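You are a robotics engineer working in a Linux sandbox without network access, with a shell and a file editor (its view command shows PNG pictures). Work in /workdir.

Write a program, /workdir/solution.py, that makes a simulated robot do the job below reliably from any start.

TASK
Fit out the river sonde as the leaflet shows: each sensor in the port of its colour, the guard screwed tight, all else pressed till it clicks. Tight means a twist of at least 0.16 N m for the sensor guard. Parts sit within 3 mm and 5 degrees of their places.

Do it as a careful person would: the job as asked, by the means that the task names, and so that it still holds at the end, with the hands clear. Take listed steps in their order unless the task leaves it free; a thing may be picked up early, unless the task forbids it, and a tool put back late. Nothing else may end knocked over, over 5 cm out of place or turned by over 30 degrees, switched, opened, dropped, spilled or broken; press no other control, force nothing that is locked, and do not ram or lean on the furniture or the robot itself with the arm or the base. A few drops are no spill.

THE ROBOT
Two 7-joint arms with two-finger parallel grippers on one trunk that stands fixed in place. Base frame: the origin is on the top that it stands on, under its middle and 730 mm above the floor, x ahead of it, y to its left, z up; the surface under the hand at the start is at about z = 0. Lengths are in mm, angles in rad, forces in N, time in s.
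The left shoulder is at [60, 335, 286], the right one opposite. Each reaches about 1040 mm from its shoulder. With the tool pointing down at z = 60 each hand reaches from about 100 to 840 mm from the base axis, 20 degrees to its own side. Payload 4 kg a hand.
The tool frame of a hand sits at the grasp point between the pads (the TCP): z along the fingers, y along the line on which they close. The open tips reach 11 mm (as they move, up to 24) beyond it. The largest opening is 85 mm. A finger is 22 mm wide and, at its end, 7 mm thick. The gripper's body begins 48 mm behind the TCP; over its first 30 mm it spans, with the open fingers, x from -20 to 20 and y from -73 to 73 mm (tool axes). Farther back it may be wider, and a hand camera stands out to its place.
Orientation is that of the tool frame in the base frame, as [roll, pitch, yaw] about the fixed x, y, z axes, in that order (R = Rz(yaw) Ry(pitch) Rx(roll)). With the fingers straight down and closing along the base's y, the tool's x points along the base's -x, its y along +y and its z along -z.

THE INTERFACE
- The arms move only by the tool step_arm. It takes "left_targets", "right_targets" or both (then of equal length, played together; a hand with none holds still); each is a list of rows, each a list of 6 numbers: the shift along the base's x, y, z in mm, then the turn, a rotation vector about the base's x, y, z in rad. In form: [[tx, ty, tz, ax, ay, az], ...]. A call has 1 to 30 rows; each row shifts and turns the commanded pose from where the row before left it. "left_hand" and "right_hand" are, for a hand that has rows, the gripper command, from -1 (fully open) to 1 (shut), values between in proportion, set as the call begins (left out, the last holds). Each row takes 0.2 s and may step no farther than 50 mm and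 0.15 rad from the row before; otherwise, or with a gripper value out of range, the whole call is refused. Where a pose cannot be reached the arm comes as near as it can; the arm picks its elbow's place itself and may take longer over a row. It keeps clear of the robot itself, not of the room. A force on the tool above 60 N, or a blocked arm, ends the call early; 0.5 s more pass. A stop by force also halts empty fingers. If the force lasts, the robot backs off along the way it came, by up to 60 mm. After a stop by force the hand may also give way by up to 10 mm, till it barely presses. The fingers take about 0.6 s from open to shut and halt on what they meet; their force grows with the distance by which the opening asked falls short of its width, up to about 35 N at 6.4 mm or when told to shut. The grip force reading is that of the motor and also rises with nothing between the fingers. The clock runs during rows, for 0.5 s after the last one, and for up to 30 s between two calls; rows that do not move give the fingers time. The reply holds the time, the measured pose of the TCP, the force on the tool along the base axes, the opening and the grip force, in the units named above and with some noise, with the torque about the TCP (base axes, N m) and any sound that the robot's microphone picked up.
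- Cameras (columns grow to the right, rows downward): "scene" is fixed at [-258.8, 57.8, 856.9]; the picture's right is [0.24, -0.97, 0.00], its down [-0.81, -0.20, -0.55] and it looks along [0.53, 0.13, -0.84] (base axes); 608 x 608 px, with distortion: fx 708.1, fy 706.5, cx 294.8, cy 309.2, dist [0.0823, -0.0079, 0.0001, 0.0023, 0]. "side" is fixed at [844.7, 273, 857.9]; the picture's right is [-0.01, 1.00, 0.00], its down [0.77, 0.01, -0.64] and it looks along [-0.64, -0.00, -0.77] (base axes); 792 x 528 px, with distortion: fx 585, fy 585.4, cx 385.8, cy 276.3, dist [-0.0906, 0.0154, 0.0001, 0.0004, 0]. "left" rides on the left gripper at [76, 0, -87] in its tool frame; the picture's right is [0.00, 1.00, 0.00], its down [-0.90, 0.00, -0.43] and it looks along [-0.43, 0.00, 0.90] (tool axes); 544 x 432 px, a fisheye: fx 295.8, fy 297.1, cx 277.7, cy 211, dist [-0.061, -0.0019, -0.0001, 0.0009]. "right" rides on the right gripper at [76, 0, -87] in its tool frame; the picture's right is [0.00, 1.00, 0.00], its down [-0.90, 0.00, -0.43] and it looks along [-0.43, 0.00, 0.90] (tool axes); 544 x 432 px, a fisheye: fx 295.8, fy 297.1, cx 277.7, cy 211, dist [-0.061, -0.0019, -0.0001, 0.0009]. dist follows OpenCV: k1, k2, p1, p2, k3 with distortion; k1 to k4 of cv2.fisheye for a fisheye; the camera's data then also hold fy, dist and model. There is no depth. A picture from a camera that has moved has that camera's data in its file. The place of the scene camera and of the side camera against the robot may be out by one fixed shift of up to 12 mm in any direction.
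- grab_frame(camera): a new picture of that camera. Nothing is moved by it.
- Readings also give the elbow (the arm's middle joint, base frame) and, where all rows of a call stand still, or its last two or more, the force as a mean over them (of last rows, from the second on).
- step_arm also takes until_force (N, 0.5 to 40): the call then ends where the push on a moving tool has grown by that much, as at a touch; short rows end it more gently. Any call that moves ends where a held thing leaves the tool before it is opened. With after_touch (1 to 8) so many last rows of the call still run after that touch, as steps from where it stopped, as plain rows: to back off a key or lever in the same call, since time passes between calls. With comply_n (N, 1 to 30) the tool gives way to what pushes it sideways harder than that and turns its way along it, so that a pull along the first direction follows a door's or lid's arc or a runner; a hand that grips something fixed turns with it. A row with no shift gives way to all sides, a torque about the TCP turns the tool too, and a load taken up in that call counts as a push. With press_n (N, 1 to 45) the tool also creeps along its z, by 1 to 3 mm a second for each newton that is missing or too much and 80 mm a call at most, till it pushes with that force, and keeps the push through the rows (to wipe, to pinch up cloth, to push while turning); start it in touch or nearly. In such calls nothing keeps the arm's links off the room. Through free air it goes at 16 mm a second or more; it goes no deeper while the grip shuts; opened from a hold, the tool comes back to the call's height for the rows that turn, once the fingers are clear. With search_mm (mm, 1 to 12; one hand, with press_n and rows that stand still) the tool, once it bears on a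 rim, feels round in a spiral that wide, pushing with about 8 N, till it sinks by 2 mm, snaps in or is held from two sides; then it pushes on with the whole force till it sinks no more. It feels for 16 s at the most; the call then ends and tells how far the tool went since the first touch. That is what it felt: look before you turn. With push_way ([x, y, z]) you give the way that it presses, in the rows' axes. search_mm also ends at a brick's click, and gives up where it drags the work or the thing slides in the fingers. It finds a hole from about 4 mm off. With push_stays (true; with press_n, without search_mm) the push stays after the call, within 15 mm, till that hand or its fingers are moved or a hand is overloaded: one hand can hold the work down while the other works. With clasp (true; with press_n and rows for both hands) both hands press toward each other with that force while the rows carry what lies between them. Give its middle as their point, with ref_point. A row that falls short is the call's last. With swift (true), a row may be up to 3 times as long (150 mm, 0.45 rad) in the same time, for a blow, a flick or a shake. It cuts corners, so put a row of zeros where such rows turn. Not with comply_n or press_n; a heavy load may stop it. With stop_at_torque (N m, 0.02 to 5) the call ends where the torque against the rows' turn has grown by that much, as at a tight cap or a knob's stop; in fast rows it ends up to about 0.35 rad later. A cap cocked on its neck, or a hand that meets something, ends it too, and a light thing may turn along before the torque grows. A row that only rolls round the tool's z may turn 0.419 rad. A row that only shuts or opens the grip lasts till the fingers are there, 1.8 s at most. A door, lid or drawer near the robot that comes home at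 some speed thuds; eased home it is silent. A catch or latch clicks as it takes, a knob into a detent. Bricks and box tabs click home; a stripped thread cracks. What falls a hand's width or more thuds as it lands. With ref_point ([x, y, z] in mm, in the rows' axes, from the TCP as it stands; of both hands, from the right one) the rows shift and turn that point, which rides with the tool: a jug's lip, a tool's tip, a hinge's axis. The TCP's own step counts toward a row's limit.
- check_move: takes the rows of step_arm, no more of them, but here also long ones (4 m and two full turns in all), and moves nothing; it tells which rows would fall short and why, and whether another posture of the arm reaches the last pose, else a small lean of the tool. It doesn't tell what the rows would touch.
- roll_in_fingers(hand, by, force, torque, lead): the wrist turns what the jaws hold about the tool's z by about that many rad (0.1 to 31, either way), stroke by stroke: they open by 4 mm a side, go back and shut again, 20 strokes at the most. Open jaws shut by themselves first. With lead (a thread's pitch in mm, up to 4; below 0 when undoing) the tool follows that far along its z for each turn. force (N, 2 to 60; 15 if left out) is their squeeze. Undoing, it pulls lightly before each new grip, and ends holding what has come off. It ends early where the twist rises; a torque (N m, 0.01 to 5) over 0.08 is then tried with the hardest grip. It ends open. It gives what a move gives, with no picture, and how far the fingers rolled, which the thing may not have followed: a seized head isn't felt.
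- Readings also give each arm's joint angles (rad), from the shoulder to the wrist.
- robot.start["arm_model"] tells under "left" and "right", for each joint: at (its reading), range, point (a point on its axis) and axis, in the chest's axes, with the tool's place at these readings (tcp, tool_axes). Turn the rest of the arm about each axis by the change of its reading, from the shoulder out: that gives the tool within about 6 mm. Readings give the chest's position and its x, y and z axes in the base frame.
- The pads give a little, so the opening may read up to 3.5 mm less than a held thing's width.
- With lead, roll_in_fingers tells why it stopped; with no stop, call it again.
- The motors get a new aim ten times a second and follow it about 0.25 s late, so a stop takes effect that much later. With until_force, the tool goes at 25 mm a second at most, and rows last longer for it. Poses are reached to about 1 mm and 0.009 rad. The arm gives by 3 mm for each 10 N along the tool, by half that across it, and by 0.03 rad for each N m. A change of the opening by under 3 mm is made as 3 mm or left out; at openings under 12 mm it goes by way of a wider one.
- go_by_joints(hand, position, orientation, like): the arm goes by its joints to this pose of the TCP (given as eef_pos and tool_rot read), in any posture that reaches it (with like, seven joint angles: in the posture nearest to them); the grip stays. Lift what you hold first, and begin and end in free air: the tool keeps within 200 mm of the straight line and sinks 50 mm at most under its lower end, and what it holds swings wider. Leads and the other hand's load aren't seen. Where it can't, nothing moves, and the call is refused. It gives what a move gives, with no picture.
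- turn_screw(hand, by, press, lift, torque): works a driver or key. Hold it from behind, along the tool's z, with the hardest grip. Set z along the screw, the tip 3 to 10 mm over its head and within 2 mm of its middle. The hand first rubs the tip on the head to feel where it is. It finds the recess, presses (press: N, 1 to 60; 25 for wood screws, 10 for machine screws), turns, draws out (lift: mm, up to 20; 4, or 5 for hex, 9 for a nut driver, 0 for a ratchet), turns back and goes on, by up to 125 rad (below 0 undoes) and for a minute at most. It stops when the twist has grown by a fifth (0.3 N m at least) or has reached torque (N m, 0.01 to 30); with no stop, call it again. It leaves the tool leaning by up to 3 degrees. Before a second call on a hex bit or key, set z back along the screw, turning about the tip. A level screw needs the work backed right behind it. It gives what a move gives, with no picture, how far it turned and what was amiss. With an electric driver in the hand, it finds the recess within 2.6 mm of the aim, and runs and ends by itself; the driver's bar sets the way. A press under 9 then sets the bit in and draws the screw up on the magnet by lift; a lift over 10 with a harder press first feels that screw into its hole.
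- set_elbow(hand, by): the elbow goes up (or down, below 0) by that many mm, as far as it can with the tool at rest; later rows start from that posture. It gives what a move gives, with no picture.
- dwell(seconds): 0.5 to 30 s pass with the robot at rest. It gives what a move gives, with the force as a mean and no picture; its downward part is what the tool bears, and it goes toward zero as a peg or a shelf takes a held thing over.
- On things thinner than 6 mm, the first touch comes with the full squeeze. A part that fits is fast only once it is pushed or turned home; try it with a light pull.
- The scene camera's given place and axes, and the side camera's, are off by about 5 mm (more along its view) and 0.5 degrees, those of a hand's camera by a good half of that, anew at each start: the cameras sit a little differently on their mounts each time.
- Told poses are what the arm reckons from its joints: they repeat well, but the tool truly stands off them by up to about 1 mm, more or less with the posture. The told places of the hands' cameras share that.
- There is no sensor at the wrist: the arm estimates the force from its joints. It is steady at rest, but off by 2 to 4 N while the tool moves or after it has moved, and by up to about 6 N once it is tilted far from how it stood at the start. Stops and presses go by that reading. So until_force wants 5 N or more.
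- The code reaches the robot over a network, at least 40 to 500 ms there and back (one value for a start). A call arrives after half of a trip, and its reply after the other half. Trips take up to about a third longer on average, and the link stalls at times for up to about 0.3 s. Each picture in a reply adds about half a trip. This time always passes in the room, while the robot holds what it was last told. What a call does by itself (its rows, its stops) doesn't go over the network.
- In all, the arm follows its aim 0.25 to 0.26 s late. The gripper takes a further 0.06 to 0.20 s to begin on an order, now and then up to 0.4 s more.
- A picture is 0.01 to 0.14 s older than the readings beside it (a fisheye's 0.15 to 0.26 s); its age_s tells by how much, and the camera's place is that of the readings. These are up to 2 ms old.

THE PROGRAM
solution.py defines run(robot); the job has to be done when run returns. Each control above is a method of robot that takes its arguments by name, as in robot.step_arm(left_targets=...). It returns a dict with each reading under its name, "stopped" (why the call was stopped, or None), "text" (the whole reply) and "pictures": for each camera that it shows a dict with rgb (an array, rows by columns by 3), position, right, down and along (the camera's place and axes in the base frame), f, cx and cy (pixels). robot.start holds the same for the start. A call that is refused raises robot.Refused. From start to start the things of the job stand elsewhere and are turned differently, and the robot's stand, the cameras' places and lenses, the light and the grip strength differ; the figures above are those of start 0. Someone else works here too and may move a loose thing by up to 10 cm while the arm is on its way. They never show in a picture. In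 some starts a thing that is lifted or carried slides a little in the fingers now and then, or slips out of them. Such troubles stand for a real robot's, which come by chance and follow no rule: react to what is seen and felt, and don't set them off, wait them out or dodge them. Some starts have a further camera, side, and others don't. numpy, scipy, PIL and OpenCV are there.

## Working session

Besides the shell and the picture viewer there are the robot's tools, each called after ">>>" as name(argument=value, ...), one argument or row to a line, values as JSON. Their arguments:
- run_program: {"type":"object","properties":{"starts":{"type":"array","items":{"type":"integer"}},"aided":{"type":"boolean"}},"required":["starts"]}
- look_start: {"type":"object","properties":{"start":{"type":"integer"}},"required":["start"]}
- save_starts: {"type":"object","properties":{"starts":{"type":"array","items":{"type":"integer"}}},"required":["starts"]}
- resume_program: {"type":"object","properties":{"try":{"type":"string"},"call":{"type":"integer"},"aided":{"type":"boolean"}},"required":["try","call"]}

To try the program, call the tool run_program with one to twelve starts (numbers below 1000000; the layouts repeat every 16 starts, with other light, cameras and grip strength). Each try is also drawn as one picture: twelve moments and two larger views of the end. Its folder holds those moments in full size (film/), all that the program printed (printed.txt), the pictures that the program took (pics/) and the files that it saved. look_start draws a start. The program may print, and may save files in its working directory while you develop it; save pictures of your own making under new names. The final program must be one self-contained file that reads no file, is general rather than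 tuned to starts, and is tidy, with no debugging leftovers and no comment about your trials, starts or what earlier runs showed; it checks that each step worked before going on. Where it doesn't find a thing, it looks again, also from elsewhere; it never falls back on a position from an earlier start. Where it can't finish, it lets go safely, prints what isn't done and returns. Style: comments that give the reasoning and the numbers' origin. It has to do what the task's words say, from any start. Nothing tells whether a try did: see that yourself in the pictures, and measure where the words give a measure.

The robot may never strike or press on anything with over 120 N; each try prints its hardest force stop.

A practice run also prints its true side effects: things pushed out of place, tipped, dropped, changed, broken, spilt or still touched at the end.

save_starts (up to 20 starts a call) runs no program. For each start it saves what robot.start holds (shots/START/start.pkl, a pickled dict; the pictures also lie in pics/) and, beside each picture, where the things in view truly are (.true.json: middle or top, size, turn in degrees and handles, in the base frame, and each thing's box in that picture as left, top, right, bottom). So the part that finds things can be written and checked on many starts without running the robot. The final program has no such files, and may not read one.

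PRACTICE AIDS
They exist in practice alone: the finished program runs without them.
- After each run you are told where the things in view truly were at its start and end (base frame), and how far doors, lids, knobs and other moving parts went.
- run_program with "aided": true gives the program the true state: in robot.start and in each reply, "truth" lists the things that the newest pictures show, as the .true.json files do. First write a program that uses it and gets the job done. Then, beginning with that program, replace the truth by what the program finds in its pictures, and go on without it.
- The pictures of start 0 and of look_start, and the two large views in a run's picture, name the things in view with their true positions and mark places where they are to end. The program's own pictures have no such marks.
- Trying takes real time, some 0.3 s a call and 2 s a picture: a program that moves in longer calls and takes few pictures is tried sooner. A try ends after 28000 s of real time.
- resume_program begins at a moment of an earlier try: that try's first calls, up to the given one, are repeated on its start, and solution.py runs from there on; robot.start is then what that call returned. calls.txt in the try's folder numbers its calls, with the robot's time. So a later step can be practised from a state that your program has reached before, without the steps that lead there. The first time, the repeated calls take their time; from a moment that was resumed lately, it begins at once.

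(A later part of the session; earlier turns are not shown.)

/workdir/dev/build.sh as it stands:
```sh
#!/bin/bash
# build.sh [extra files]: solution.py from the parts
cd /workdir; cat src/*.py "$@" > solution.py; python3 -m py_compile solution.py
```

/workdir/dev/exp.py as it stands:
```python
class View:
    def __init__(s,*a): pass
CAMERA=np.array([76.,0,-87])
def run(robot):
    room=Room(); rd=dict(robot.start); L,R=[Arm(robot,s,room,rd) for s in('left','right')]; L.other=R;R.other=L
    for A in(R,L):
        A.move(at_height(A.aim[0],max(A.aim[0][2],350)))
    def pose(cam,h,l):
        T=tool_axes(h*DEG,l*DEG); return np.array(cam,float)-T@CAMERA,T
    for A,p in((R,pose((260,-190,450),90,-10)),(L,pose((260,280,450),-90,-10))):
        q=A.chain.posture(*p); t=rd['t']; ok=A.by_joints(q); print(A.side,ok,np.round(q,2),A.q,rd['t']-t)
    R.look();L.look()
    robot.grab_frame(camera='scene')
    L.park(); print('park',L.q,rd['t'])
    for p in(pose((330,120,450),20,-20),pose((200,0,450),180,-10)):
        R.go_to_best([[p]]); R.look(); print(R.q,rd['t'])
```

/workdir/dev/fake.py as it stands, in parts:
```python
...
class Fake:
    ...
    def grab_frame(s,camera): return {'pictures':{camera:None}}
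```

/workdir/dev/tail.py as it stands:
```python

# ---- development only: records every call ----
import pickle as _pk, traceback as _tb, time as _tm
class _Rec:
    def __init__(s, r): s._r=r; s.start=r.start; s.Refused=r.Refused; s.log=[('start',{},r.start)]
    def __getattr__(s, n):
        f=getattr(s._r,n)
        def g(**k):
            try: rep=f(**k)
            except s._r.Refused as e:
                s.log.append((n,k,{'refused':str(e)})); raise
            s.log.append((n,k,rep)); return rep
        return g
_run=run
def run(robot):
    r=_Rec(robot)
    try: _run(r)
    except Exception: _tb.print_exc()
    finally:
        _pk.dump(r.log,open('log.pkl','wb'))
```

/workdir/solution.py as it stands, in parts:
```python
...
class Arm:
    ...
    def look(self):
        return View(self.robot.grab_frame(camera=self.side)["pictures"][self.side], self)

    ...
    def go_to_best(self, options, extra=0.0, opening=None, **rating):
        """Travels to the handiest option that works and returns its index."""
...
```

```bash
cd /workdir; python - <<'E'
s=open('dev/exp.py').read()
s=s[:s.index("    for p in(pose((330,120")]
s+='''    robot.grab_frame(camera='scene')
    for p in(pose((300,100,420),90,-20),pose((200,0,450),180,-10)):
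        try: R.go_to_best([[p]]); R.look(); print(R.q,rd['t'])
        except Trouble as e: print(e)
'''
open('dev/exp.py','w').write(s)
E
dev/build.sh dev/exp.py; cat > dev/t2.py <<'E'
import sys,numpy as np,time
sys.path[:0]=['/workdir','/workdir/dev']
import solution as S
from fake import Fake
np.set_printoptions(precision=2,suppress=True,linewidth=150)
for n in range(16):
    t=time.time(); r=Fake(S,n); S.run(r); print(n,'jumps',r.jumps,round(time.time()-t,1))
E
python dev/t2.py | grep -v "^park\|^\[" | cut -c1-100; dev/build.sh dev/exp.py dev/tail.py
```

```text
right True [ 0.9   0.03  0.    1.7   0.11  1.55 -2.48] [ 0.9   0.03  0.    1.7   0.11  1.55 -2.48] 8
left True [ 0.68 -0.12  0.    1.85  0.14  1.53 -2.26] [ 0.68 -0.12  0.    1.85  0.14  1.53 -2.26] 8.
the right arm finds no way there
0 jumps 2 0.2
right True [ 0.9   0.03  0.    1.7   0.11  1.55 -2.48] [ 0.9   0.03  0.    1.7   0.11  1.55 -2.48] 8
left True [ 0.68 -0.13  0.    1.85  0.14  1.53 -2.26] [ 0.68 -0.13  0.    1.85  0.14  1.53 -2.26] 8.
the right arm finds no way there
1 jumps 2 0.2
right True [ 0.9   0.03  0.    1.7   0.11  1.55 -2.48] [ 0.9   0.03  0.    1.7   0.11  1.55 -2.48] 8
left True [ 0.68 -0.12  0.    1.85  0.14  1.53 -2.26] [ 0.68 -0.12  0.    1.85  0.14  1.53 -2.26] 8.
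the right arm finds no way there
2 jumps 2 0.2
right True [ 0.9   0.03  0.    1.7   0.11  1.55 -2.48] [ 0.9   0.03  0.    1.7   0.11  1.55 -2.48] 8
left True [ 0.68 -0.12  0.    1.85  0.14  1.53 -2.26] [ 0.68 -0.12  0.    1.85  0.14  1.53 -2.26] 8.
the right arm finds no way there
3 jumps 2 0.2
right True [ 0.9   0.03  0.    1.7   0.11  1.55 -2.48] [ 0.9   0.03  0.    1.7   0.11  1.55 -2.48] 7
left True [ 0.68 -0.12  0.    1.85  0.14  1.53 -2.26] [ 0.68 -0.12  0.    1.85  0.14  1.53 -2.26] 8.
the right arm finds no way there
4 jumps 2 0.2
right True [ 0.9   0.03  0.    1.7   0.11  1.55 -2.48] [ 0.9   0.03  0.    1.7   0.11  1.55 -2.48] 7
left True [ 0.68 -0.13  0.    1.85  0.14  1.53 -2.26] [ 0.68 -0.13  0.    1.85  0.14  1.53 -2.26] 8.
the right arm finds no way there
5 jumps 2 0.2
right True [ 0.9   0.03  0.    1.7   0.11  1.55 -2.48] [ 0.9   0.03  0.    1.7   0.11  1.55 -2.48] 7
left True [ 0.68 -0.13  0.    1.85  0.14  1.53 -2.26] [ 0.68 -0.13  0.    1.85  0.14  1.53 -2.26] 8.
the right arm finds no way there
6 jumps 2 0.1
right True [ 0.9   0.03  0.    1.7   0.11  1.55 -2.48] [ 0.9   0.03  0.    1.7   0.11  1.55 -2.48] 8
left True [ 0.68 -0.12  0.    1.85  0.14  1.53 -2.26] [ 0.68 -0.12  0.    1.85  0.14  1.53 -2.26] 8.
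the right arm finds no way there
7 jumps 2 0.1
right True [ 0.9   0.03  0.    1.7   0.11  1.55 -2.48] [ 0.9   0.03  0.    1.7   0.11  1.55 -2.48] 8
left True [ 0.68 -0.12  0.    1.85  0.14  1.53 -2.26] [ 0.68 -0.12  0.    1.85  0.14  1.53 -2.26] 8.
the right arm finds no way there
8 jumps 2 0.1
right True [ 0.9   0.03  0.    1.7   0.11  1.55 -2.48] [ 0.9   0.03  0.    1.7   0.11  1.55 -2.48] 8
left True [ 0.68 -0.12  0.    1.85  0.14  1.53 -2.26] [ 0.68 -0.12  0.    1.85  0.14  1.53 -2.26] 8.
the right arm finds no way there
9 jumps 2 0.1
right True [ 0.9   0.03  0.    1.7   0.11  1.55 -2.48] [ 0.9   0.03  0.    1.7   0.11  1.55 -2.48] 8
left True [ 0.68 -0.12  0.    1.85  0.14  1.53 -2.26] [ 0.68 -0.12  0.    1.85  0.14  1.53 -2.26] 8.
the right arm finds no way there
10 jumps 2 0.1
right True [ 0.9   0.03  0.    1.7   0.11  1.55 -2.48] [ 0.9   0.03  0.    1.7   0.11  1.55 -2.48] 8
left True [ 0.68 -0.12  0.    1.85  0.14  1.53 -2.26] [ 0.68 -0.12  0.    1.85  0.14  1.53 -2.26] 8.
the right arm finds no way there
11 jumps 2 0.1
right True [ 0.9   0.03  0.    1.7   0.11  1.55 -2.48] [ 0.9   0.03  0.    1.7   0.11  1.55 -2.48] 8
left True [ 0.68 -0.12  0.    1.85  0.14  1.53 -2.26] [ 0.68 -0.12  0.    1.85  0.14  1.53 -2.26] 8.
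the right arm finds no way there
12 jumps 2 0.1
right True [ 0.9   0.03  0.    1.7   0.11  1.55 -2.48] [ 0.9   0.03  0.    1.7   0.11  1.55 -2.48] 8
left True [ 0.68 -0.12  0.    1.85  0.14  1.53 -2.26] [ 0.68 -0.12  0.    1.85  0.14  1.53 -2.26] 8.
the right arm finds no way there
13 jumps 2 0.1
right True [ 0.9   0.03  0.    1.7   0.11  1.55 -2.48] [ 0.9   0.03  0.    1.7   0.11  1.55 -2.48] 8
left True [ 0.68 -0.13  0.    1.85  0.14  1.53 -2.26] [ 0.68 -0.13  0.    1.85  0.14  1.53 -2.26] 8.
the right arm finds no way there
14 jumps 2 0.1
right True [ 0.9   0.03  0.    1.7   0.11  1.55 -2.48] [ 0.9   0.03  0.    1.7   0.11  1.55 -2.48] 8
left True [ 0.68 -0.13  0.    1.85  0.14  1.53 -2.26] [ 0.68 -0.13  0.    1.85  0.14  1.53 -2.26] 8.
the right arm finds no way there
15 jumps 2 0.1
```

```bash
cd /workdir; sed -i 's/pose((300,100,420),90,-20)/pose((280,-20,420),90,0)/' dev/exp.py; dev/build.sh dev/exp.py; python dev/t2.py | grep -v "^park\|^\[\|True" | cut -c1-100 | head -5; dev/build.sh dev/exp.py dev/tail.py
```

```text
0 jumps 2 0.1
1 jumps 2 0.1
2 jumps 2 0.1
3 jumps 2 0.1
4 jumps 2 0.1
```

>>> run_program(
  starts=[0,1,2,3,4,5,6,7,8,9,10,11],
  aided=true,
)

```text
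start 0: the program ran to its end; ended at 31 s after 16 calls; force stops 0; side effects: none; picture: runs/011_start0/film.png
truly, at the start (base frame, mm): pH sensor middle [385.0, 262.0, 47.0], turned -141.0 degrees; conductivity sensor middle [447.0, 312.0, 47.0], turned -141.0 degrees; optical sensor middle [354.0, 236.0, 47.0], turned -141.0 degrees; turbidity sensor middle [416.0, 287.0, 47.0], turned -141.0 degrees; sensor wiper middle [328.0, 205.0, 58.0], turned -141.0 degrees; sensor guard middle [242.0, -20.0, 29.0], turned 90.0 degrees; steel sinker middle [37.0, 138.0, 13.0], turned -8.0 degrees; sonde leaflet middle [530.0, -27.0, 133.0], turned -127.0 degrees; sensor holder middle [385.0, 262.0, 19.0], turned -141.0 degrees
truly, at the end (base frame, mm): pH sensor middle [385.0, 262.0, 47.0], turned -141.0 degrees; conductivity sensor middle [447.0, 312.0, 47.0], turned -141.0 degrees; optical sensor middle [354.0, 236.0, 47.0], turned -141.0 degrees; turbidity sensor middle [416.0, 287.0, 47.0], turned -141.0 degrees; sensor wiper middle [328.0, 205.0, 58.0], turned -141.0 degrees; sensor guard middle [242.0, -20.0, 29.0], turned 90.0 degrees; steel sinker middle [37.0, 138.0, 13.0], turned -8.0 degrees
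right True [ 0.9   0.03  0.    1.7   0.11  1.55 -2.48] [ 0.942  0.03   0.045  1.702  0.108  1.548 -2.475] 14.6
left True [ 0.68 -0.12  0.    1.85  0.14  1.53 -2.26] [ 0.7   -0.124  0.012  1.847  0.14   1.532 -2.274] 2.6999999999999993
park [ 0.415 -0.208  0.093  0.604  0.274  1.864 -2.386] 23.7
[ 0.998  0.321 -0.077  1.389  0.024  1.431 -2.648] 25.9
[ 1.121  0.065 -0.393  1.672  0.201  1.403 -1.552] 30.3

start 1: the program ran to its end; ended at 44 s after 16 calls; force stops 0; side effects: none; picture: runs/011_start1/film.png
truly, at the start (base frame, mm): pH sensor middle [310.0, 187.0, 47.0], turned -68.0 degrees; conductivity sensor middle [280.0, 261.0, 47.0], turned -68.0 degrees; optical sensor middle [325.0, 150.0, 47.0], turned -68.0 degrees; turbidity sensor middle [295.0, 224.0, 47.0], turned -68.0 degrees; sensor wiper middle [347.0, 117.0, 58.0], turned -68.0 degrees; sensor guard middle [157.0, -95.0, 29.0], turned 34.0 degrees; steel sinker middle [374.0, -169.0, 13.0], turned 127.0 degrees; sonde leaflet middle [572.0, 60.0, 133.0], turned -91.0 degrees; sensor holder middle [310.0, 187.0, 19.0], turned -68.0 degrees
truly, at the end (base frame, mm): pH sensor middle [310.0, 187.0, 47.0], turned -68.0 degrees; conductivity sensor middle [280.0, 261.0, 47.0], turned -68.0 degrees; optical sensor middle [325.0, 150.0, 47.0], turned -68.0 degrees; turbidity sensor middle [295.0, 224.0, 47.0], turned -68.0 degrees; sensor wiper middle [347.0, 117.0, 58.0], turned -68.0 degrees; sensor guard middle [157.0, -95.0, 29.0], turned 34.0 degrees; steel sinker middle [374.0, -169.0, 13.0], turned 127.0 degrees; sensor holder middle [310.0, 187.0, 19.0], turned -68.0 degrees
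right True [ 0.9   0.03  0.    1.7   0.11  1.55 -2.48] [ 0.707  0.04  -0.199  1.695  0.115  1.55  -2.487] 15.100000000000001
left True [ 0.68 -0.13  0.    1.85  0.14  1.53 -2.26] [ 0.621 -0.122 -0.047  1.845  0.129  1.529 -2.248] 13.599999999999998
park [ 0.415 -0.209  0.082  0.607  0.283  1.864 -2.368] 35.7
[ 0.873  0.335 -0.26   1.381  0.087  1.436 -2.702] 38.3
[ 0.963  0.075 -0.564  1.667  0.216  1.407 -1.564] 43.1

start 2: the program ran to its end; ended at 42 s after 16 calls; force stops 0; side effects: none; picture: runs/011_start2/film.png
truly, at the start (base frame, mm): pH sensor middle [234.0, 239.0, 47.0], turned -69.0 degrees; conductivity sensor middle [205.0, 314.0, 47.0], turned -69.0 degrees; optical sensor middle [248.0, 202.0, 47.0], turned -69.0 degrees; turbidity sensor middle [219.0, 276.0, 47.0], turned -69.0 degrees; sensor wiper middle [270.0, 168.0, 58.0], turned -69.0 degrees; sensor guard middle [85.0, -130.0, 29.0], turned 178.0 degrees; steel sinker middle [283.0, -187.0, 13.0], turned 151.0 degrees; sonde leaflet middle [485.0, -50.0, 133.0], turned -87.0 degrees; seal packet middle [540.0, 490.0, 20.0], turned -86.0 degrees; sensor holder middle [234.0, 239.0, 19.0], turned -69.0 degrees
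truly, at the end (base frame, mm): pH sensor middle [234.0, 239.0, 47.0], turned -69.0 degrees; conductivity sensor middle [205.0, 314.0, 47.0], turned -69.0 degrees; optical sensor middle [248.0, 202.0, 47.0], turned -69.0 degrees; turbidity sensor middle [219.0, 276.0, 47.0], turned -69.0 degrees; sensor wiper middle [270.0, 168.0, 58.0], turned -69.0 degrees; sensor guard middle [85.0, -130.0, 29.0], turned 178.0 degrees; steel sinker middle [283.0, -187.0, 13.0], turned 151.0 degrees; sensor holder middle [234.0, 239.0, 19.0], turned -69.0 degrees; sonde leaflet middle [485.0, -50.0, 133.0], turned -87.0 degrees
right True [ 0.9   0.03  0.    1.7   0.11  1.55 -2.48] [ 0.977  0.03   0.084  1.702  0.105  1.548 -2.47 ] 14.600000000000001
left True [ 0.68 -0.12  0.    1.85  0.14  1.53 -2.26] [ 0.719 -0.126  0.03   1.848  0.14   1.532 -2.269] 14.7
park [ 0.394 -0.204  0.093  0.597  0.255  1.866 -2.377] 35.2
[ 0.998  0.325 -0.08   1.384  0.03   1.435 -2.651] 37.4
[ 1.119  0.063 -0.396  1.672  0.202  1.401 -1.55 ] 41.7

start 3: the program ran to its end; ended at 41 s after 16 calls; force stops 0; side effects: none; picture: runs/011_start3/film.png
truly, at the start (base frame, mm): pH sensor middle [312.0, 111.0, 47.0], turned -64.0 degrees; conductivity sensor middle [277.0, 183.0, 47.0], turned -64.0 degrees; optical sensor middle [330.0, 75.0, 47.0], turned -64.0 degrees; turbidity sensor middle [295.0, 147.0, 47.0], turned -64.0 degrees; sensor wiper middle [354.0, 43.0, 58.0], turned -64.0 degrees; sensor guard middle [294.0, -291.0, 29.0], turned -119.0 degrees; steel sinker middle [68.0, -160.0, 13.0], turned 168.0 degrees; sonde leaflet middle [498.0, -172.0, 133.0], turned -87.0 degrees; sensor holder middle [312.0, 111.0, 19.0], turned -64.0 degrees; seal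 packet middle [540.0, 340.0, 20.0], turned -86.0 degrees
truly, at the end (base frame, mm): pH sensor middle [312.0, 111.0, 47.0], turned -64.0 degrees; conductivity sensor middle [277.0, 183.0, 47.0], turned -64.0 degrees; optical sensor middle [330.0, 75.0, 47.0], turned -64.0 degrees; turbidity sensor middle [295.0, 147.0, 47.0], turned -64.0 degrees; sensor wiper middle [354.0, 43.0, 58.0], turned -64.0 degrees; sensor guard middle [294.0, -291.0, 29.0], turned -119.0 degrees; steel sinker middle [68.0, -160.0, 13.0], turned 168.0 degrees; sensor holder middle [312.0, 111.0, 19.0], turned -64.0 degrees
right True [ 0.9   0.03  0.    1.7   0.11  1.55 -2.48] [ 0.731  0.038 -0.178  1.695  0.117  1.55  -2.491] 14.9
left True [ 0.68 -0.12  0.    1.85  0.14  1.53 -2.26] [ 0.649 -0.124 -0.03   1.848  0.136  1.531 -2.26 ] 14.0
park [ 0.391 -0.197  0.093  0.586  0.25   1.874 -2.365] 34.5
[ 0.888  0.332 -0.239  1.382  0.08   1.433 -2.7  ] 36.6
[ 0.976  0.072 -0.543  1.667  0.209  1.405 -1.548] 40.7

start 4: the program ran to its end; ended at 43 s after 16 calls; force stops 0; side effects: none; picture: runs/011_start4/film.png
truly, at the start (base frame, mm): pH sensor middle [239.0, 145.0, 47.0], turned -117.0 degrees; conductivity sensor middle [276.0, 217.0, 47.0], turned -117.0 degrees; optical sensor middle [221.0, 110.0, 47.0], turned -117.0 degrees; turbidity sensor middle [258.0, 181.0, 47.0], turned -117.0 degrees; sensor wiper middle [210.0, 71.0, 58.0], turned -117.0 degrees; sensor guard middle [220.0, -146.0, 29.0], turned 52.0 degrees; steel sinker middle [419.0, -123.0, 13.0], turned -40.0 degrees; sonde leaflet middle [583.0, 12.0, 133.0], turned -92.0 degrees; sensor holder middle [239.0, 145.0, 19.0], turned -117.0 degrees; seal packet middle [640.0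, 540.0, 20.0], turned -86.0 degrees
truly, at the end (base frame, mm): pH sensor middle [239.0, 145.0, 47.0], turned -117.0 degrees; conductivity sensor middle [276.0, 217.0, 47.0], turned -117.0 degrees; optical sensor middle [221.0, 110.0, 47.0], turned -117.0 degrees; turbidity sensor middle [258.0, 181.0, 47.0], turned -117.0 degrees; sensor wiper middle [210.0, 71.0, 58.0], turned -117.0 degrees; sensor guard middle [220.0, -146.0, 29.0], turned 52.0 degrees; steel sinker middle [419.0, -123.0, 13.0], turned -40.0 degrees; sensor holder middle [239.0, 145.0, 19.0], turned -117.0 degrees
right True [ 0.9   0.03  0.    1.7   0.11  1.55 -2.48] [ 0.813  0.031 -0.089  1.7    0.112  1.546 -2.485] 15.000000000000002
left True [ 0.68 -0.12  0.    1.85  0.14  1.53 -2.26] [ 0.602 -0.122 -0.065  1.843  0.127  1.531 -2.243] 14.399999999999999
park [ 0.414 -0.206  0.086  0.604  0.279  1.866 -2.363] 36.3
[ 0.99   0.328 -0.086  1.379  0.026  1.438 -2.641] 38.6
[ 1.11   0.066 -0.4    1.669  0.199  1.407 -1.541] 43.1

start 5: the program ran to its end; ended at 31 s after 16 calls; force stops 0; side effects: none; picture: runs/011_start5/film.png
truly, at the start (base frame, mm): pH sensor middle [195.0, 330.0, 47.0], turned -98.0 degrees; conductivity sensor middle [207.0, 409.0, 47.0], turned -98.0 degrees; optical sensor middle [190.0, 291.0, 47.0], turned -98.0 degrees; turbidity sensor middle [201.0, 370.0, 47.0], turned -98.0 degrees; sensor wiper middle [192.0, 250.0, 58.0], turned -98.0 degrees; sensor guard middle [184.0, -26.0, 29.0], turned -178.0 degrees; steel sinker middle [198.0, -129.0, 13.0], turned -156.0 degrees; sonde leaflet middle [437.0, 183.0, 133.0], turned -79.0 degrees; seal packet middle [540.0, 540.0, 20.0], turned -86.0 degrees; sensor holder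 middle [195.0, 330.0, 19.0], turned -98.0 degrees
truly, at the end (base frame, mm): pH sensor middle [195.0, 330.0, 47.0], turned -98.0 degrees; conductivity sensor middle [207.0, 409.0, 47.0], turned -98.0 degrees; optical sensor middle [190.0, 291.0, 47.0], turned -98.0 degrees; turbidity sensor middle [201.0, 370.0, 47.0], turned -98.0 degrees; sensor wiper middle [192.0, 250.0, 58.0], turned -98.0 degrees; sensor guard middle [184.0, -26.0, 29.0], turned -178.0 degrees; steel sinker middle [198.0, -129.0, 13.0], turned -156.0 degrees; sonde leaflet middle [437.0, 183.0, 133.0], turned -79.0 degrees
right True [ 0.9   0.03  0.    1.7   0.11  1.55 -2.48] [ 0.948  0.028  0.054  1.703  0.106  1.546 -2.473] 14.5
left True [ 0.68 -0.13  0.    1.85  0.14  1.53 -2.26] [ 0.618 -0.126 -0.054  1.847  0.129  1.527 -2.255] 2.5
park [ 0.436 -0.201  0.096  0.592  0.29   1.876 -2.372] 23.9
[ 0.997  0.325 -0.084  1.384  0.03   1.435 -2.651] 26.2
[ 1.119  0.066 -0.401  1.67   0.208  1.407 -1.555] 30.8

start 6: the program ran to its end; ended at 30 s after 16 calls; force stops 0; side effects: none; picture: runs/011_start6/film.png
truly, at the start (base frame, mm): pH sensor middle [489.0, 184.0, 47.0], turned -157.0 degrees; conductivity sensor middle [563.0, 215.0, 47.0], turned -157.0 degrees; optical sensor middle [452.0, 168.0, 47.0], turned -157.0 degrees; turbidity sensor middle [526.0, 199.0, 47.0], turned -157.0 degrees; sensor wiper middle [419.0, 145.0, 58.0], turned -157.0 degrees; sensor guard middle [262.0, -18.0, 29.0], turned -148.0 degrees; steel sinker middle [130.0, 156.0, 13.0], turned -123.0 degrees; sonde leaflet middle [436.0, -134.0, 133.0], turned -138.0 degrees; sensor holder middle [489.0, 184.0, 19.0], turned -157.0 degrees
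truly, at the end (base frame, mm): pH sensor middle [489.0, 184.0, 47.0], turned -157.0 degrees; conductivity sensor middle [563.0, 215.0, 47.0], turned -157.0 degrees; optical sensor middle [452.0, 168.0, 47.0], turned -157.0 degrees; turbidity sensor middle [526.0, 199.0, 47.0], turned -157.0 degrees; sensor wiper middle [419.0, 145.0, 58.0], turned -157.0 degrees; sensor guard middle [262.0, -18.0, 29.0], turned -148.0 degrees; steel sinker middle [130.0, 156.0, 13.0], turned -123.0 degrees; sonde leaflet middle [436.0, -134.0, 133.0], turned -138.0 degrees
right True [ 0.9   0.03  0.    1.7   0.11  1.55 -2.48] [ 0.977  0.026  0.079  1.705  0.108  1.546 -2.482] 14.6
left True [ 0.68 -0.13  0.    1.85  0.14  1.53 -2.26] [ 0.691 -0.126  0.01   1.848  0.136  1.531 -2.265] 3.8999999999999986
park [ 0.421 -0.206  0.089  0.6    0.279  1.868 -2.375] 24.3
[ 0.986  0.326 -0.094  1.381  0.03   1.436 -2.651] 26.2
[ 1.105  0.066 -0.41   1.669  0.202  1.407 -1.545] 30.3

start 7: the program ran to its end; ended at 31 s after 16 calls; force stops 0; side effects: none; picture: runs/011_start7/film.png
truly, at the start (base frame, mm): pH sensor middle [400.0, 317.0, 47.0], turned -70.0 degrees; conductivity sensor middle [373.0, 392.0, 47.0], turned -70.0 degrees; optical sensor middle [414.0, 280.0, 47.0], turned -70.0 degrees; turbidity sensor middle [386.0, 355.0, 47.0], turned -70.0 degrees; sensor wiper middle [436.0, 245.0, 58.0], turned -70.0 degrees; sensor guard middle [445.0, 27.0, 29.0], turned 85.0 degrees; steel sinker middle [379.0, -150.0, 13.0], turned 121.0 degrees; sensor holder middle [400.0, 317.0, 19.0], turned -70.0 degrees; seal packet middle [640.0, 540.0, 20.0], turned -86.0 degrees; sonde leaflet middle [615.0, 41.0, 133.0], turned -88.0 degrees
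truly, at the end (base frame, mm): pH sensor middle [400.0, 317.0, 47.0], turned -70.0 degrees; conductivity sensor middle [373.0, 392.0, 47.0], turned -70.0 degrees; optical sensor middle [414.0, 280.0, 47.0], turned -70.0 degrees; turbidity sensor middle [386.0, 355.0, 47.0], turned -70.0 degrees; sensor wiper middle [436.0, 245.0, 58.0], turned -70.0 degrees; sensor guard middle [445.0, 27.0, 29.0], turned 85.0 degrees; steel sinker middle [379.0, -150.0, 13.0], turned 121.0 degrees
right True [ 0.9   0.03  0.    1.7   0.11  1.55 -2.48] [ 0.988  0.03   0.094  1.702  0.105  1.55  -2.475] 14.6
left True [ 0.68 -0.12  0.    1.85  0.14  1.53 -2.26] [ 6.840e-01 -1.270e-01  2.000e-03  1.848e+00  1.360e-01  1.529e+00
 -2.265e+00] 3.1000000000000014
park [ 0.421 -0.202  0.099  0.595  0.272  1.871 -2.37 ] 23.9
[ 0.988  0.323 -0.091  1.386  0.031  1.433 -2.648] 26.1
[ 1.105  0.061 -0.401  1.676  0.197  1.396 -1.538] 30.4

start 8: the program ran to its end; ended at 32 s after 16 calls; force stops 0; side effects: none; picture: runs/011_start8/film.png
truly, at the start (base frame, mm): pH sensor middle [325.0, 231.0, 47.0], turned -167.0 degrees; conductivity sensor middle [403.0, 249.0, 47.0], turned -167.0 degrees; optical sensor middle [286.0, 222.0, 47.0], turned -167.0 degrees; turbidity sensor middle [364.0, 240.0, 47.0], turned -167.0 degrees; sensor wiper middle [249.0, 205.0, 58.0], turned -167.0 degrees; sensor guard middle [197.0, -21.0, 29.0], turned -89.0 degrees; steel sinker middle [72.0, 148.0, 13.0], turned -16.0 degrees; sonde leaflet middle [444.0, -77.0, 133.0], turned -138.0 degrees; sensor holder middle [325.0, 231.0, 19.0], turned -167.0 degrees
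truly, at the end (base frame, mm): pH sensor middle [325.0, 231.0, 47.0], turned -167.0 degrees; conductivity sensor middle [403.0, 249.0, 47.0], turned -167.0 degrees; optical sensor middle [286.0, 222.0, 47.0], turned -167.0 degrees; turbidity sensor middle [364.0, 240.0, 47.0], turned -167.0 degrees; sensor wiper middle [249.0, 205.0, 58.0], turned -167.0 degrees; sensor guard middle [197.0, -21.0, 29.0], turned -89.0 degrees; steel sinker middle [72.0, 148.0, 13.0], turned -16.0 degrees; sonde leaflet middle [444.0, -77.0, 133.0], turned -138.0 degrees; sensor holder middle [325.0, 231.0, 19.0], turned -167.0 degrees
right True [ 0.9   0.03  0.    1.7   0.11  1.55 -2.48] [ 0.993  0.028  0.098  1.705  0.105  1.548 -2.471] 14.499999999999998
left True [ 0.68 -0.12  0.    1.85  0.14  1.53 -2.26] [ 0.649 -0.122 -0.03   1.847  0.134  1.532 -2.262] 2.5
park [ 0.386 -0.211  0.093  0.614  0.246  1.85  -2.365] 24.1
[ 1.072  0.321  0.028  1.384 -0.005  1.436 -2.616] 26.7
[ 1.206  0.058 -0.295  1.674  0.192  1.4   -1.532] 31.6

start 9: the program ran to its end; ended at 44 s after 16 calls; force stops 0; side effects: none; picture: runs/011_start9/film.png
truly, at the start (base frame, mm): pH sensor middle [130.0, 141.0, 47.0], turned -68.0 degrees; conductivity sensor middle [100.0, 215.0, 47.0], turned -68.0 degrees; optical sensor middle [146.0, 104.0, 47.0], turned -68.0 degrees; turbidity sensor middle [115.0, 178.0, 47.0], turned -68.0 degrees; sensor wiper middle [168.0, 71.0, 58.0], turned -68.0 degrees; sensor guard middle [270.0, 122.0, 29.0], turned -77.0 degrees; steel sinker middle [280.0, -152.0, 13.0], turned -69.0 degrees; sonde leaflet middle [508.0, -10.0, 133.0], turned -95.0 degrees; seal packet middle [540.0, 440.0, 20.0], turned -86.0 degrees; sensor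 holder middle [130.0, 141.0, 19.0], turned -68.0 degrees
truly, at the end (base frame, mm): pH sensor middle [130.0, 141.0, 47.0], turned -68.0 degrees; conductivity sensor middle [100.0, 215.0, 47.0], turned -68.0 degrees; optical sensor middle [146.0, 104.0, 47.0], turned -68.0 degrees; turbidity sensor middle [115.0, 178.0, 47.0], turned -68.0 degrees; sensor wiper middle [168.0, 71.0, 58.0], turned -68.0 degrees; sensor guard middle [270.0, 122.0, 29.0], turned -77.0 degrees; steel sinker middle [280.0, -152.0, 13.0], turned -69.0 degrees; sensor holder middle [130.0, 141.0, 19.0], turned -68.0 degrees; sonde leaflet middle [508.0, -10.0, 133.0], turned -95.0 degrees
right True [ 0.9   0.03  0.    1.7   0.11  1.55 -2.48] [ 0.785  0.033 -0.122  1.7    0.115  1.548 -2.485] 15.0
left True [ 0.68 -0.12  0.    1.85  0.14  1.53 -2.26] [ 0.646 -0.124 -0.031  1.847  0.133  1.531 -2.257] 14.899999999999999
park [ 0.384 -0.204  0.091  0.599  0.248  1.862 -2.365] 36.6
[ 0.997  0.328 -0.075  1.379  0.021  1.438 -2.644] 39.1
[ 1.119  0.065 -0.391  1.67   0.201  1.405 -1.548] 43.8

start 10: the program ran to its end; ended at 31 s after 16 calls; force stops 0; side effects: none; picture: runs/011_start10/film.png
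truly, at the start (base frame, mm): pH sensor middle [304.0, 349.0, 47.0], turned -123.0 degrees; conductivity sensor middle [348.0, 416.0, 47.0], turned -123.0 degrees; optical sensor middle [283.0, 315.0, 47.0], turned -123.0 degrees; turbidity sensor middle [326.0, 383.0, 47.0], turned -123.0 degrees; sensor wiper middle [268.0, 277.0, 58.0], turned -123.0 degrees; sensor guard middle [191.0, 36.0, 29.0], turned -31.0 degrees; steel sinker middle [294.0, -250.0, 13.0], turned -57.0 degrees; sonde leaflet middle [500.0, 58.0, 133.0], turned -93.0 degrees; seal packet middle [590.0, 590.0, 20.0], turned -86.0 degrees; sensor holder middle [304.0, 349.0, 19.0], turned -123.0 degrees
truly, at the end (base frame, mm): pH sensor middle [304.0, 349.0, 47.0], turned -123.0 degrees; conductivity sensor middle [348.0, 416.0, 47.0], turned -123.0 degrees; optical sensor middle [283.0, 315.0, 47.0], turned -123.0 degrees; turbidity sensor middle [326.0, 383.0, 47.0], turned -123.0 degrees; sensor wiper middle [268.0, 277.0, 58.0], turned -123.0 degrees; sensor guard middle [191.0, 36.0, 29.0], turned -31.0 degrees; steel sinker middle [294.0, -250.0, 13.0], turned -57.0 degrees; sonde leaflet middle [500.0, 58.0, 133.0], turned -93.0 degrees
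right True [ 0.9   0.03  0.    1.7   0.11  1.55 -2.48] [ 0.988  0.028  0.093  1.703  0.105  1.548 -2.475] 14.6
left True [ 0.68 -0.12  0.    1.85  0.14  1.53 -2.26] [ 0.682 -0.126 -0.003  1.848  0.14   1.529 -2.269] 2.5
park [ 0.405 -0.199  0.101  0.588  0.255  1.876 -2.374] 23.8
[ 0.995  0.323 -0.079  1.384  0.024  1.433 -2.644] 26.0
[ 1.117  0.061 -0.393  1.676  0.201  1.398 -1.543] 30.5

start 11: the program ran to its end; ended at 30 s after 16 calls; force stops 0; side effects: none; picture: runs/011_start11/film.png
truly, at the start (base frame, mm): pH sensor middle [272.0, 249.0, 47.0], turned -60.0 degrees; conductivity sensor middle [233.0, 318.0, 47.0], turned -60.0 degrees; optical sensor middle [292.0, 214.0, 47.0], turned -60.0 degrees; turbidity sensor middle [253.0, 283.0, 47.0], turned -60.0 degrees; sensor wiper middle [319.0, 183.0, 58.0], turned -60.0 degrees; sensor guard middle [251.0, -297.0, 29.0], turned 179.0 degrees; steel sinker middle [237.0, -72.0, 13.0], turned 128.0 degrees; seal packet middle [590.0, 490.0, 20.0], turned -86.0 degrees; sonde leaflet middle [573.0, 58.0, 133.0], turned -91.0 degrees; sensor holder middle [272.0, 249.0, 19.0], turned -60.0 degrees
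truly, at the end (base frame, mm): pH sensor middle [272.0, 249.0, 47.0], turned -60.0 degrees; conductivity sensor middle [233.0, 318.0, 47.0], turned -60.0 degrees; optical sensor middle [292.0, 214.0, 47.0], turned -60.0 degrees; turbidity sensor middle [253.0, 283.0, 47.0], turned -60.0 degrees; sensor wiper middle [319.0, 183.0, 58.0], turned -60.0 degrees; sensor guard middle [251.0, -297.0, 29.0], turned 179.0 degrees; steel sinker middle [237.0, -72.0, 13.0], turned 128.0 degrees; sensor holder middle [272.0, 249.0, 19.0], turned -60.0 degrees
right True [ 0.9   0.03  0.    1.7   0.11  1.55 -2.48] [ 0.998  0.028  0.108  1.703  0.101  1.548 -2.468] 14.599999999999998
left True [ 0.68 -0.12  0.    1.85  0.14  1.53 -2.26] [ 0.688 -0.129  0.003  1.848  0.138  1.529 -2.267] 2.8000000000000007
park [ 0.424 -0.201  0.105  0.59   0.267  1.876 -2.379] 23.4
[ 1.079  0.325  0.035  1.382 -0.005  1.44  -2.616] 25.5
[ 1.218  0.058 -0.29   1.677  0.195  1.398 -1.543] 29.8
```

```bash
ls /workdir/runs
```

```text
002_start1
003_start1
004_start1
005_start1
006_start1
007_start1
008_start1
009_start1
010_start1
011_start0
011_start1
011_start10
011_start11
011_start2
011_start3
011_start4
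011_start5
011_start6
011_start7
011_start8
011_start9
```

>>> run_program(
  starts=[12,13,14,15],
  aided=true,
)

```text
start 12: the program ran to its end; ended at 41 s after 16 calls; force stops 0; side effects: none; picture: runs/012_start12/film.png
truly, at the start (base frame, mm): pH sensor middle [184.0, 210.0, 47.0], turned -65.0 degrees; conductivity sensor middle [150.0, 282.0, 47.0], turned -65.0 degrees; optical sensor middle [202.0, 173.0, 47.0], turned -65.0 degrees; turbidity sensor middle [167.0, 246.0, 47.0], turned -65.0 degrees; sensor wiper middle [226.0, 141.0, 58.0], turned -65.0 degrees; sensor guard middle [259.0, -184.0, 29.0], turned 59.0 degrees; steel sinker middle [134.0, -228.0, 13.0], turned 66.0 degrees; sonde leaflet middle [484.0, -107.0, 133.0], turned -98.0 degrees; seal packet middle [540.0, 440.0, 20.0], turned -86.0 degrees; sensor holder middle [184.0, 210.0, 19.0], turned -65.0 degrees
truly, at the end (base frame, mm): pH sensor middle [184.0, 210.0, 47.0], turned -65.0 degrees; conductivity sensor middle [150.0, 282.0, 47.0], turned -65.0 degrees; optical sensor middle [202.0, 173.0, 47.0], turned -65.0 degrees; turbidity sensor middle [167.0, 246.0, 47.0], turned -65.0 degrees; sensor wiper middle [226.0, 141.0, 58.0], turned -65.0 degrees; sensor guard middle [259.0, -184.0, 29.0], turned 59.0 degrees; steel sinker middle [134.0, -228.0, 13.0], turned 66.0 degrees; sensor holder middle [184.0, 210.0, 19.0], turned -65.0 degrees; sonde leaflet middle [484.0, -107.0, 133.0], turned -98.0 degrees
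right True [ 0.9   0.03  0.    1.7   0.11  1.55 -2.48] [ 0.911  0.028  0.007  1.705  0.11   1.543 -2.478] 14.899999999999999
left True [ 0.68 -0.12  0.    1.85  0.14  1.53 -2.26] [ 0.609 -0.12  -0.058  1.841  0.129  1.532 -2.244] 14.5
park [ 0.41  -0.213  0.082  0.614  0.278  1.855 -2.363] 35.1
[ 1.011  0.326 -0.058  1.377  0.017  1.443 -2.642] 37.0
[ 1.134  0.066 -0.377  1.669  0.202  1.408 -1.548] 41.2

start 13: the program ran to its end; ended at 44 s after 16 calls; force stops 0; side effects: none; picture: runs/012_start13/film.png
truly, at the start (base frame, mm): pH sensor middle [221.0, 171.0, 47.0], turned -110.0 degrees; conductivity sensor middle [248.0, 246.0, 47.0], turned -110.0 degrees; optical sensor middle [208.0, 133.0, 47.0], turned -110.0 degrees; turbidity sensor middle [235.0, 209.0, 47.0], turned -110.0 degrees; sensor wiper middle [202.0, 93.0, 58.0], turned -110.0 degrees; sensor guard middle [419.0, 59.0, 29.0], turned 76.0 degrees; steel sinker middle [436.0, -135.0, 13.0], turned -36.0 degrees; sonde leaflet middle [604.0, 139.0, 133.0], turned -91.0 degrees; sensor holder middle [221.0, 171.0, 19.0], turned -110.0 degrees; seal packet middle [640.0, 540.0, 20.0], turned -86.0 degrees
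truly, at the end (base frame, mm): pH sensor middle [221.0, 171.0, 47.0], turned -110.0 degrees; conductivity sensor middle [248.0, 246.0, 47.0], turned -110.0 degrees; optical sensor middle [208.0, 133.0, 47.0], turned -110.0 degrees; turbidity sensor middle [235.0, 209.0, 47.0], turned -110.0 degrees; sensor wiper middle [202.0, 93.0, 58.0], turned -110.0 degrees; sensor guard middle [419.0, 59.0, 29.0], turned 76.0 degrees; steel sinker middle [436.0, -135.0, 13.0], turned -36.0 degrees; sensor holder middle [221.0, 171.0, 19.0], turned -110.0 degrees
right True [ 0.9   0.03  0.    1.7   0.11  1.55 -2.48] [ 0.942  0.03   0.051  1.702  0.103  1.55  -2.47 ] 14.899999999999999
left True [ 0.68 -0.12  0.    1.85  0.14  1.53 -2.26] [ 0.705 -0.124  0.021  1.845  0.138  1.534 -2.264] 14.100000000000001
park [ 0.382 -0.208  0.082  0.607  0.255  1.861 -2.372] 36.1
[ 1.     0.325 -0.077  1.382  0.03   1.435 -2.651] 38.7
[ 1.121  0.061 -0.391  1.676  0.201  1.398 -1.546] 43.5

start 14: the program ran to its end; ended at 42 s after 16 calls; force stops 0; side effects: none; picture: runs/012_start14/film.png
truly, at the start (base frame, mm): pH sensor middle [152.0, 170.0, 47.0], turned -75.0 degrees; conductivity sensor middle [131.0, 247.0, 47.0], turned -75.0 degrees; optical sensor middle [162.0, 131.0, 47.0], turned -75.0 degrees; turbidity sensor middle [142.0, 208.0, 47.0], turned -75.0 degrees; sensor wiper middle [180.0, 95.0, 58.0], turned -75.0 degrees; sensor guard middle [171.0, -177.0, 29.0], turned 131.0 degrees; steel sinker middle [311.0, -166.0, 13.0], turned 154.0 degrees; sonde leaflet middle [485.0, -78.0, 133.0], turned -85.0 degrees; seal packet middle [540.0, 440.0, 20.0], turned -86.0 degrees; sensor holder middle [152.0, 170.0, 19.0], turned -75.0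 degrees
truly, at the end (base frame, mm): pH sensor middle [152.0, 170.0, 47.0], turned -75.0 degrees; conductivity sensor middle [131.0, 247.0, 47.0], turned -75.0 degrees; optical sensor middle [162.0, 131.0, 47.0], turned -75.0 degrees; turbidity sensor middle [142.0, 208.0, 47.0], turned -75.0 degrees; sensor wiper middle [180.0, 95.0, 58.0], turned -75.0 degrees; sensor guard middle [171.0, -177.0, 29.0], turned 131.0 degrees; steel sinker middle [311.0, -166.0, 13.0], turned 154.0 degrees; sensor holder middle [152.0, 170.0, 19.0], turned -75.0 degrees; sonde leaflet middle [485.0, -78.0, 133.0], turned -85.0 degrees
right True [ 0.9   0.03  0.    1.7   0.11  1.55 -2.48] [ 0.841  0.03  -0.056  1.702  0.108  1.546 -2.475] 14.999999999999998
left True [ 0.68 -0.13  0.    1.85  0.14  1.53 -2.26] [ 0.661 -0.124 -0.019  1.847  0.136  1.529 -2.26 ] 14.0
park [ 0.4   -0.206  0.094  0.602  0.255  1.864 -2.37 ] 35.3
[ 0.993  0.326 -0.084  1.381  0.028  1.438 -2.649] 37.6
[ 1.117  0.059 -0.398  1.677  0.206  1.398 -1.552] 42.0

start 15: the program ran to its end; ended at 44 s after 16 calls; force stops 0; side effects: none; picture: runs/012_start15/film.png
truly, at the start (base frame, mm): pH sensor middle [337.0, 231.0, 47.0], turned -85.0 degrees; conductivity sensor middle [330.0, 311.0, 47.0], turned -85.0 degrees; optical sensor middle [341.0, 191.0, 47.0], turned -85.0 degrees; turbidity sensor middle [334.0, 271.0, 47.0], turned -85.0 degrees; sensor wiper middle [353.0, 152.0, 58.0], turned -85.0 degrees; sensor guard middle [133.0, 59.0, 29.0], turned 10.0 degrees; steel sinker middle [178.0, -205.0, 13.0], turned 77.0 degrees; sonde leaflet middle [525.0, 37.0, 133.0], turned -95.0 degrees; sensor holder middle [337.0, 231.0, 19.0], turned -85.0 degrees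; seal packet middle [590.0, 490.0, 20.0], turned -86.0 degrees
truly, at the end (base frame, mm): pH sensor middle [337.0, 231.0, 47.0], turned -85.0 degrees; conductivity sensor middle [330.0, 311.0, 47.0], turned -85.0 degrees; optical sensor middle [341.0, 191.0, 47.0], turned -85.0 degrees; turbidity sensor middle [334.0, 271.0, 47.0], turned -85.0 degrees; sensor wiper middle [353.0, 152.0, 58.0], turned -85.0 degrees; sensor guard middle [133.0, 59.0, 29.0], turned 10.0 degrees; steel sinker middle [178.0, -205.0, 13.0], turned 77.0 degrees
right True [ 0.9   0.03  0.    1.7   0.11  1.55 -2.48] [ 0.915  0.03   0.019  1.702  0.106  1.548 -2.477] 14.9
left True [ 0.68 -0.13  0.    1.85  0.14  1.53 -2.26] [ 0.602 -0.122 -0.068  1.845  0.131  1.531 -2.25 ] 14.7
park [ 0.393 -0.206  0.08   0.604  0.267  1.861 -2.363] 36.3
[ 1.019  0.328 -0.052  1.379  0.021  1.44  -2.642] 38.7
[ 1.145  0.066 -0.37   1.67   0.204  1.405 -1.545] 43.3
```

```bash
cd /workdir; cat > dev/logs.py <<'E'
import pickle,glob,numpy as np,cv2
def load(run): return pickle.load(open(f'/workdir/runs/{run}/log.pkl','rb'))
def pics(log):
    "(index, camera, picture, reply with the last readings)"
    out=[];rd={}
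    for i,(n,k,r) in enumerate(log):
        rd.update({a:b for a,b in r.items() if a!='pictures'})
        if n=='grab_frame': out.append((i,k['camera'],r['pictures'][k['camera']],dict(rd)))
    return out
def sheet(ims,cols,path,scale=1):
    h=max(i.shape[0] for i in ims);w=max(i.shape[1] for i in ims)
    ims=[np.pad(i,((0,h-i.shape[0]),(0,w-i.shape[1]),(0,0))) for i in ims]
    while len(ims)%cols: ims.append(ims[0]*0)
    im=np.vstack([np.hstack(ims[k:k+cols]) for k in range(0,len(ims),cols)])
    if scale!=1: im=cv2.resize(im,None,fx=scale,fy=scale,interpolation=cv2.INTER_AREA if scale<1 else cv2.INTER_CUBIC)
    cv2.imwrite(path,im[...,::-1])
def survey(n): return load(glob.glob(f'/workdir/runs/01[12]_start{n}')[0].split('/')[-1])
E
python - <<'E'
import sys;sys.path.insert(0,'dev')
from logs import *
ims=[]
for n in(0,9):
    P=pics(survey(n)); print([(p[1],p[2]['rgb'].shape) for p in P])
    ims+=[p[2]['rgb'] if p[1]!='scene' else cv2.resize(p[2]['rgb'],(432,432)) for p in P]
sheet(ims,3,'dev/o.png')
E
```

```text
[('right', (432, 544, 3)), ('left', (432, 544, 3)), ('scene', (608, 608, 3)), ('scene', (608, 608, 3)), ('right', (432, 544, 3)), ('right', (432, 544, 3))]
[('right', (432, 544, 3)), ('left', (432, 544, 3)), ('scene', (608, 608, 3)), ('scene', (608, 608, 3)), ('right', (432, 544, 3)), ('right', (432, 544, 3))]
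```

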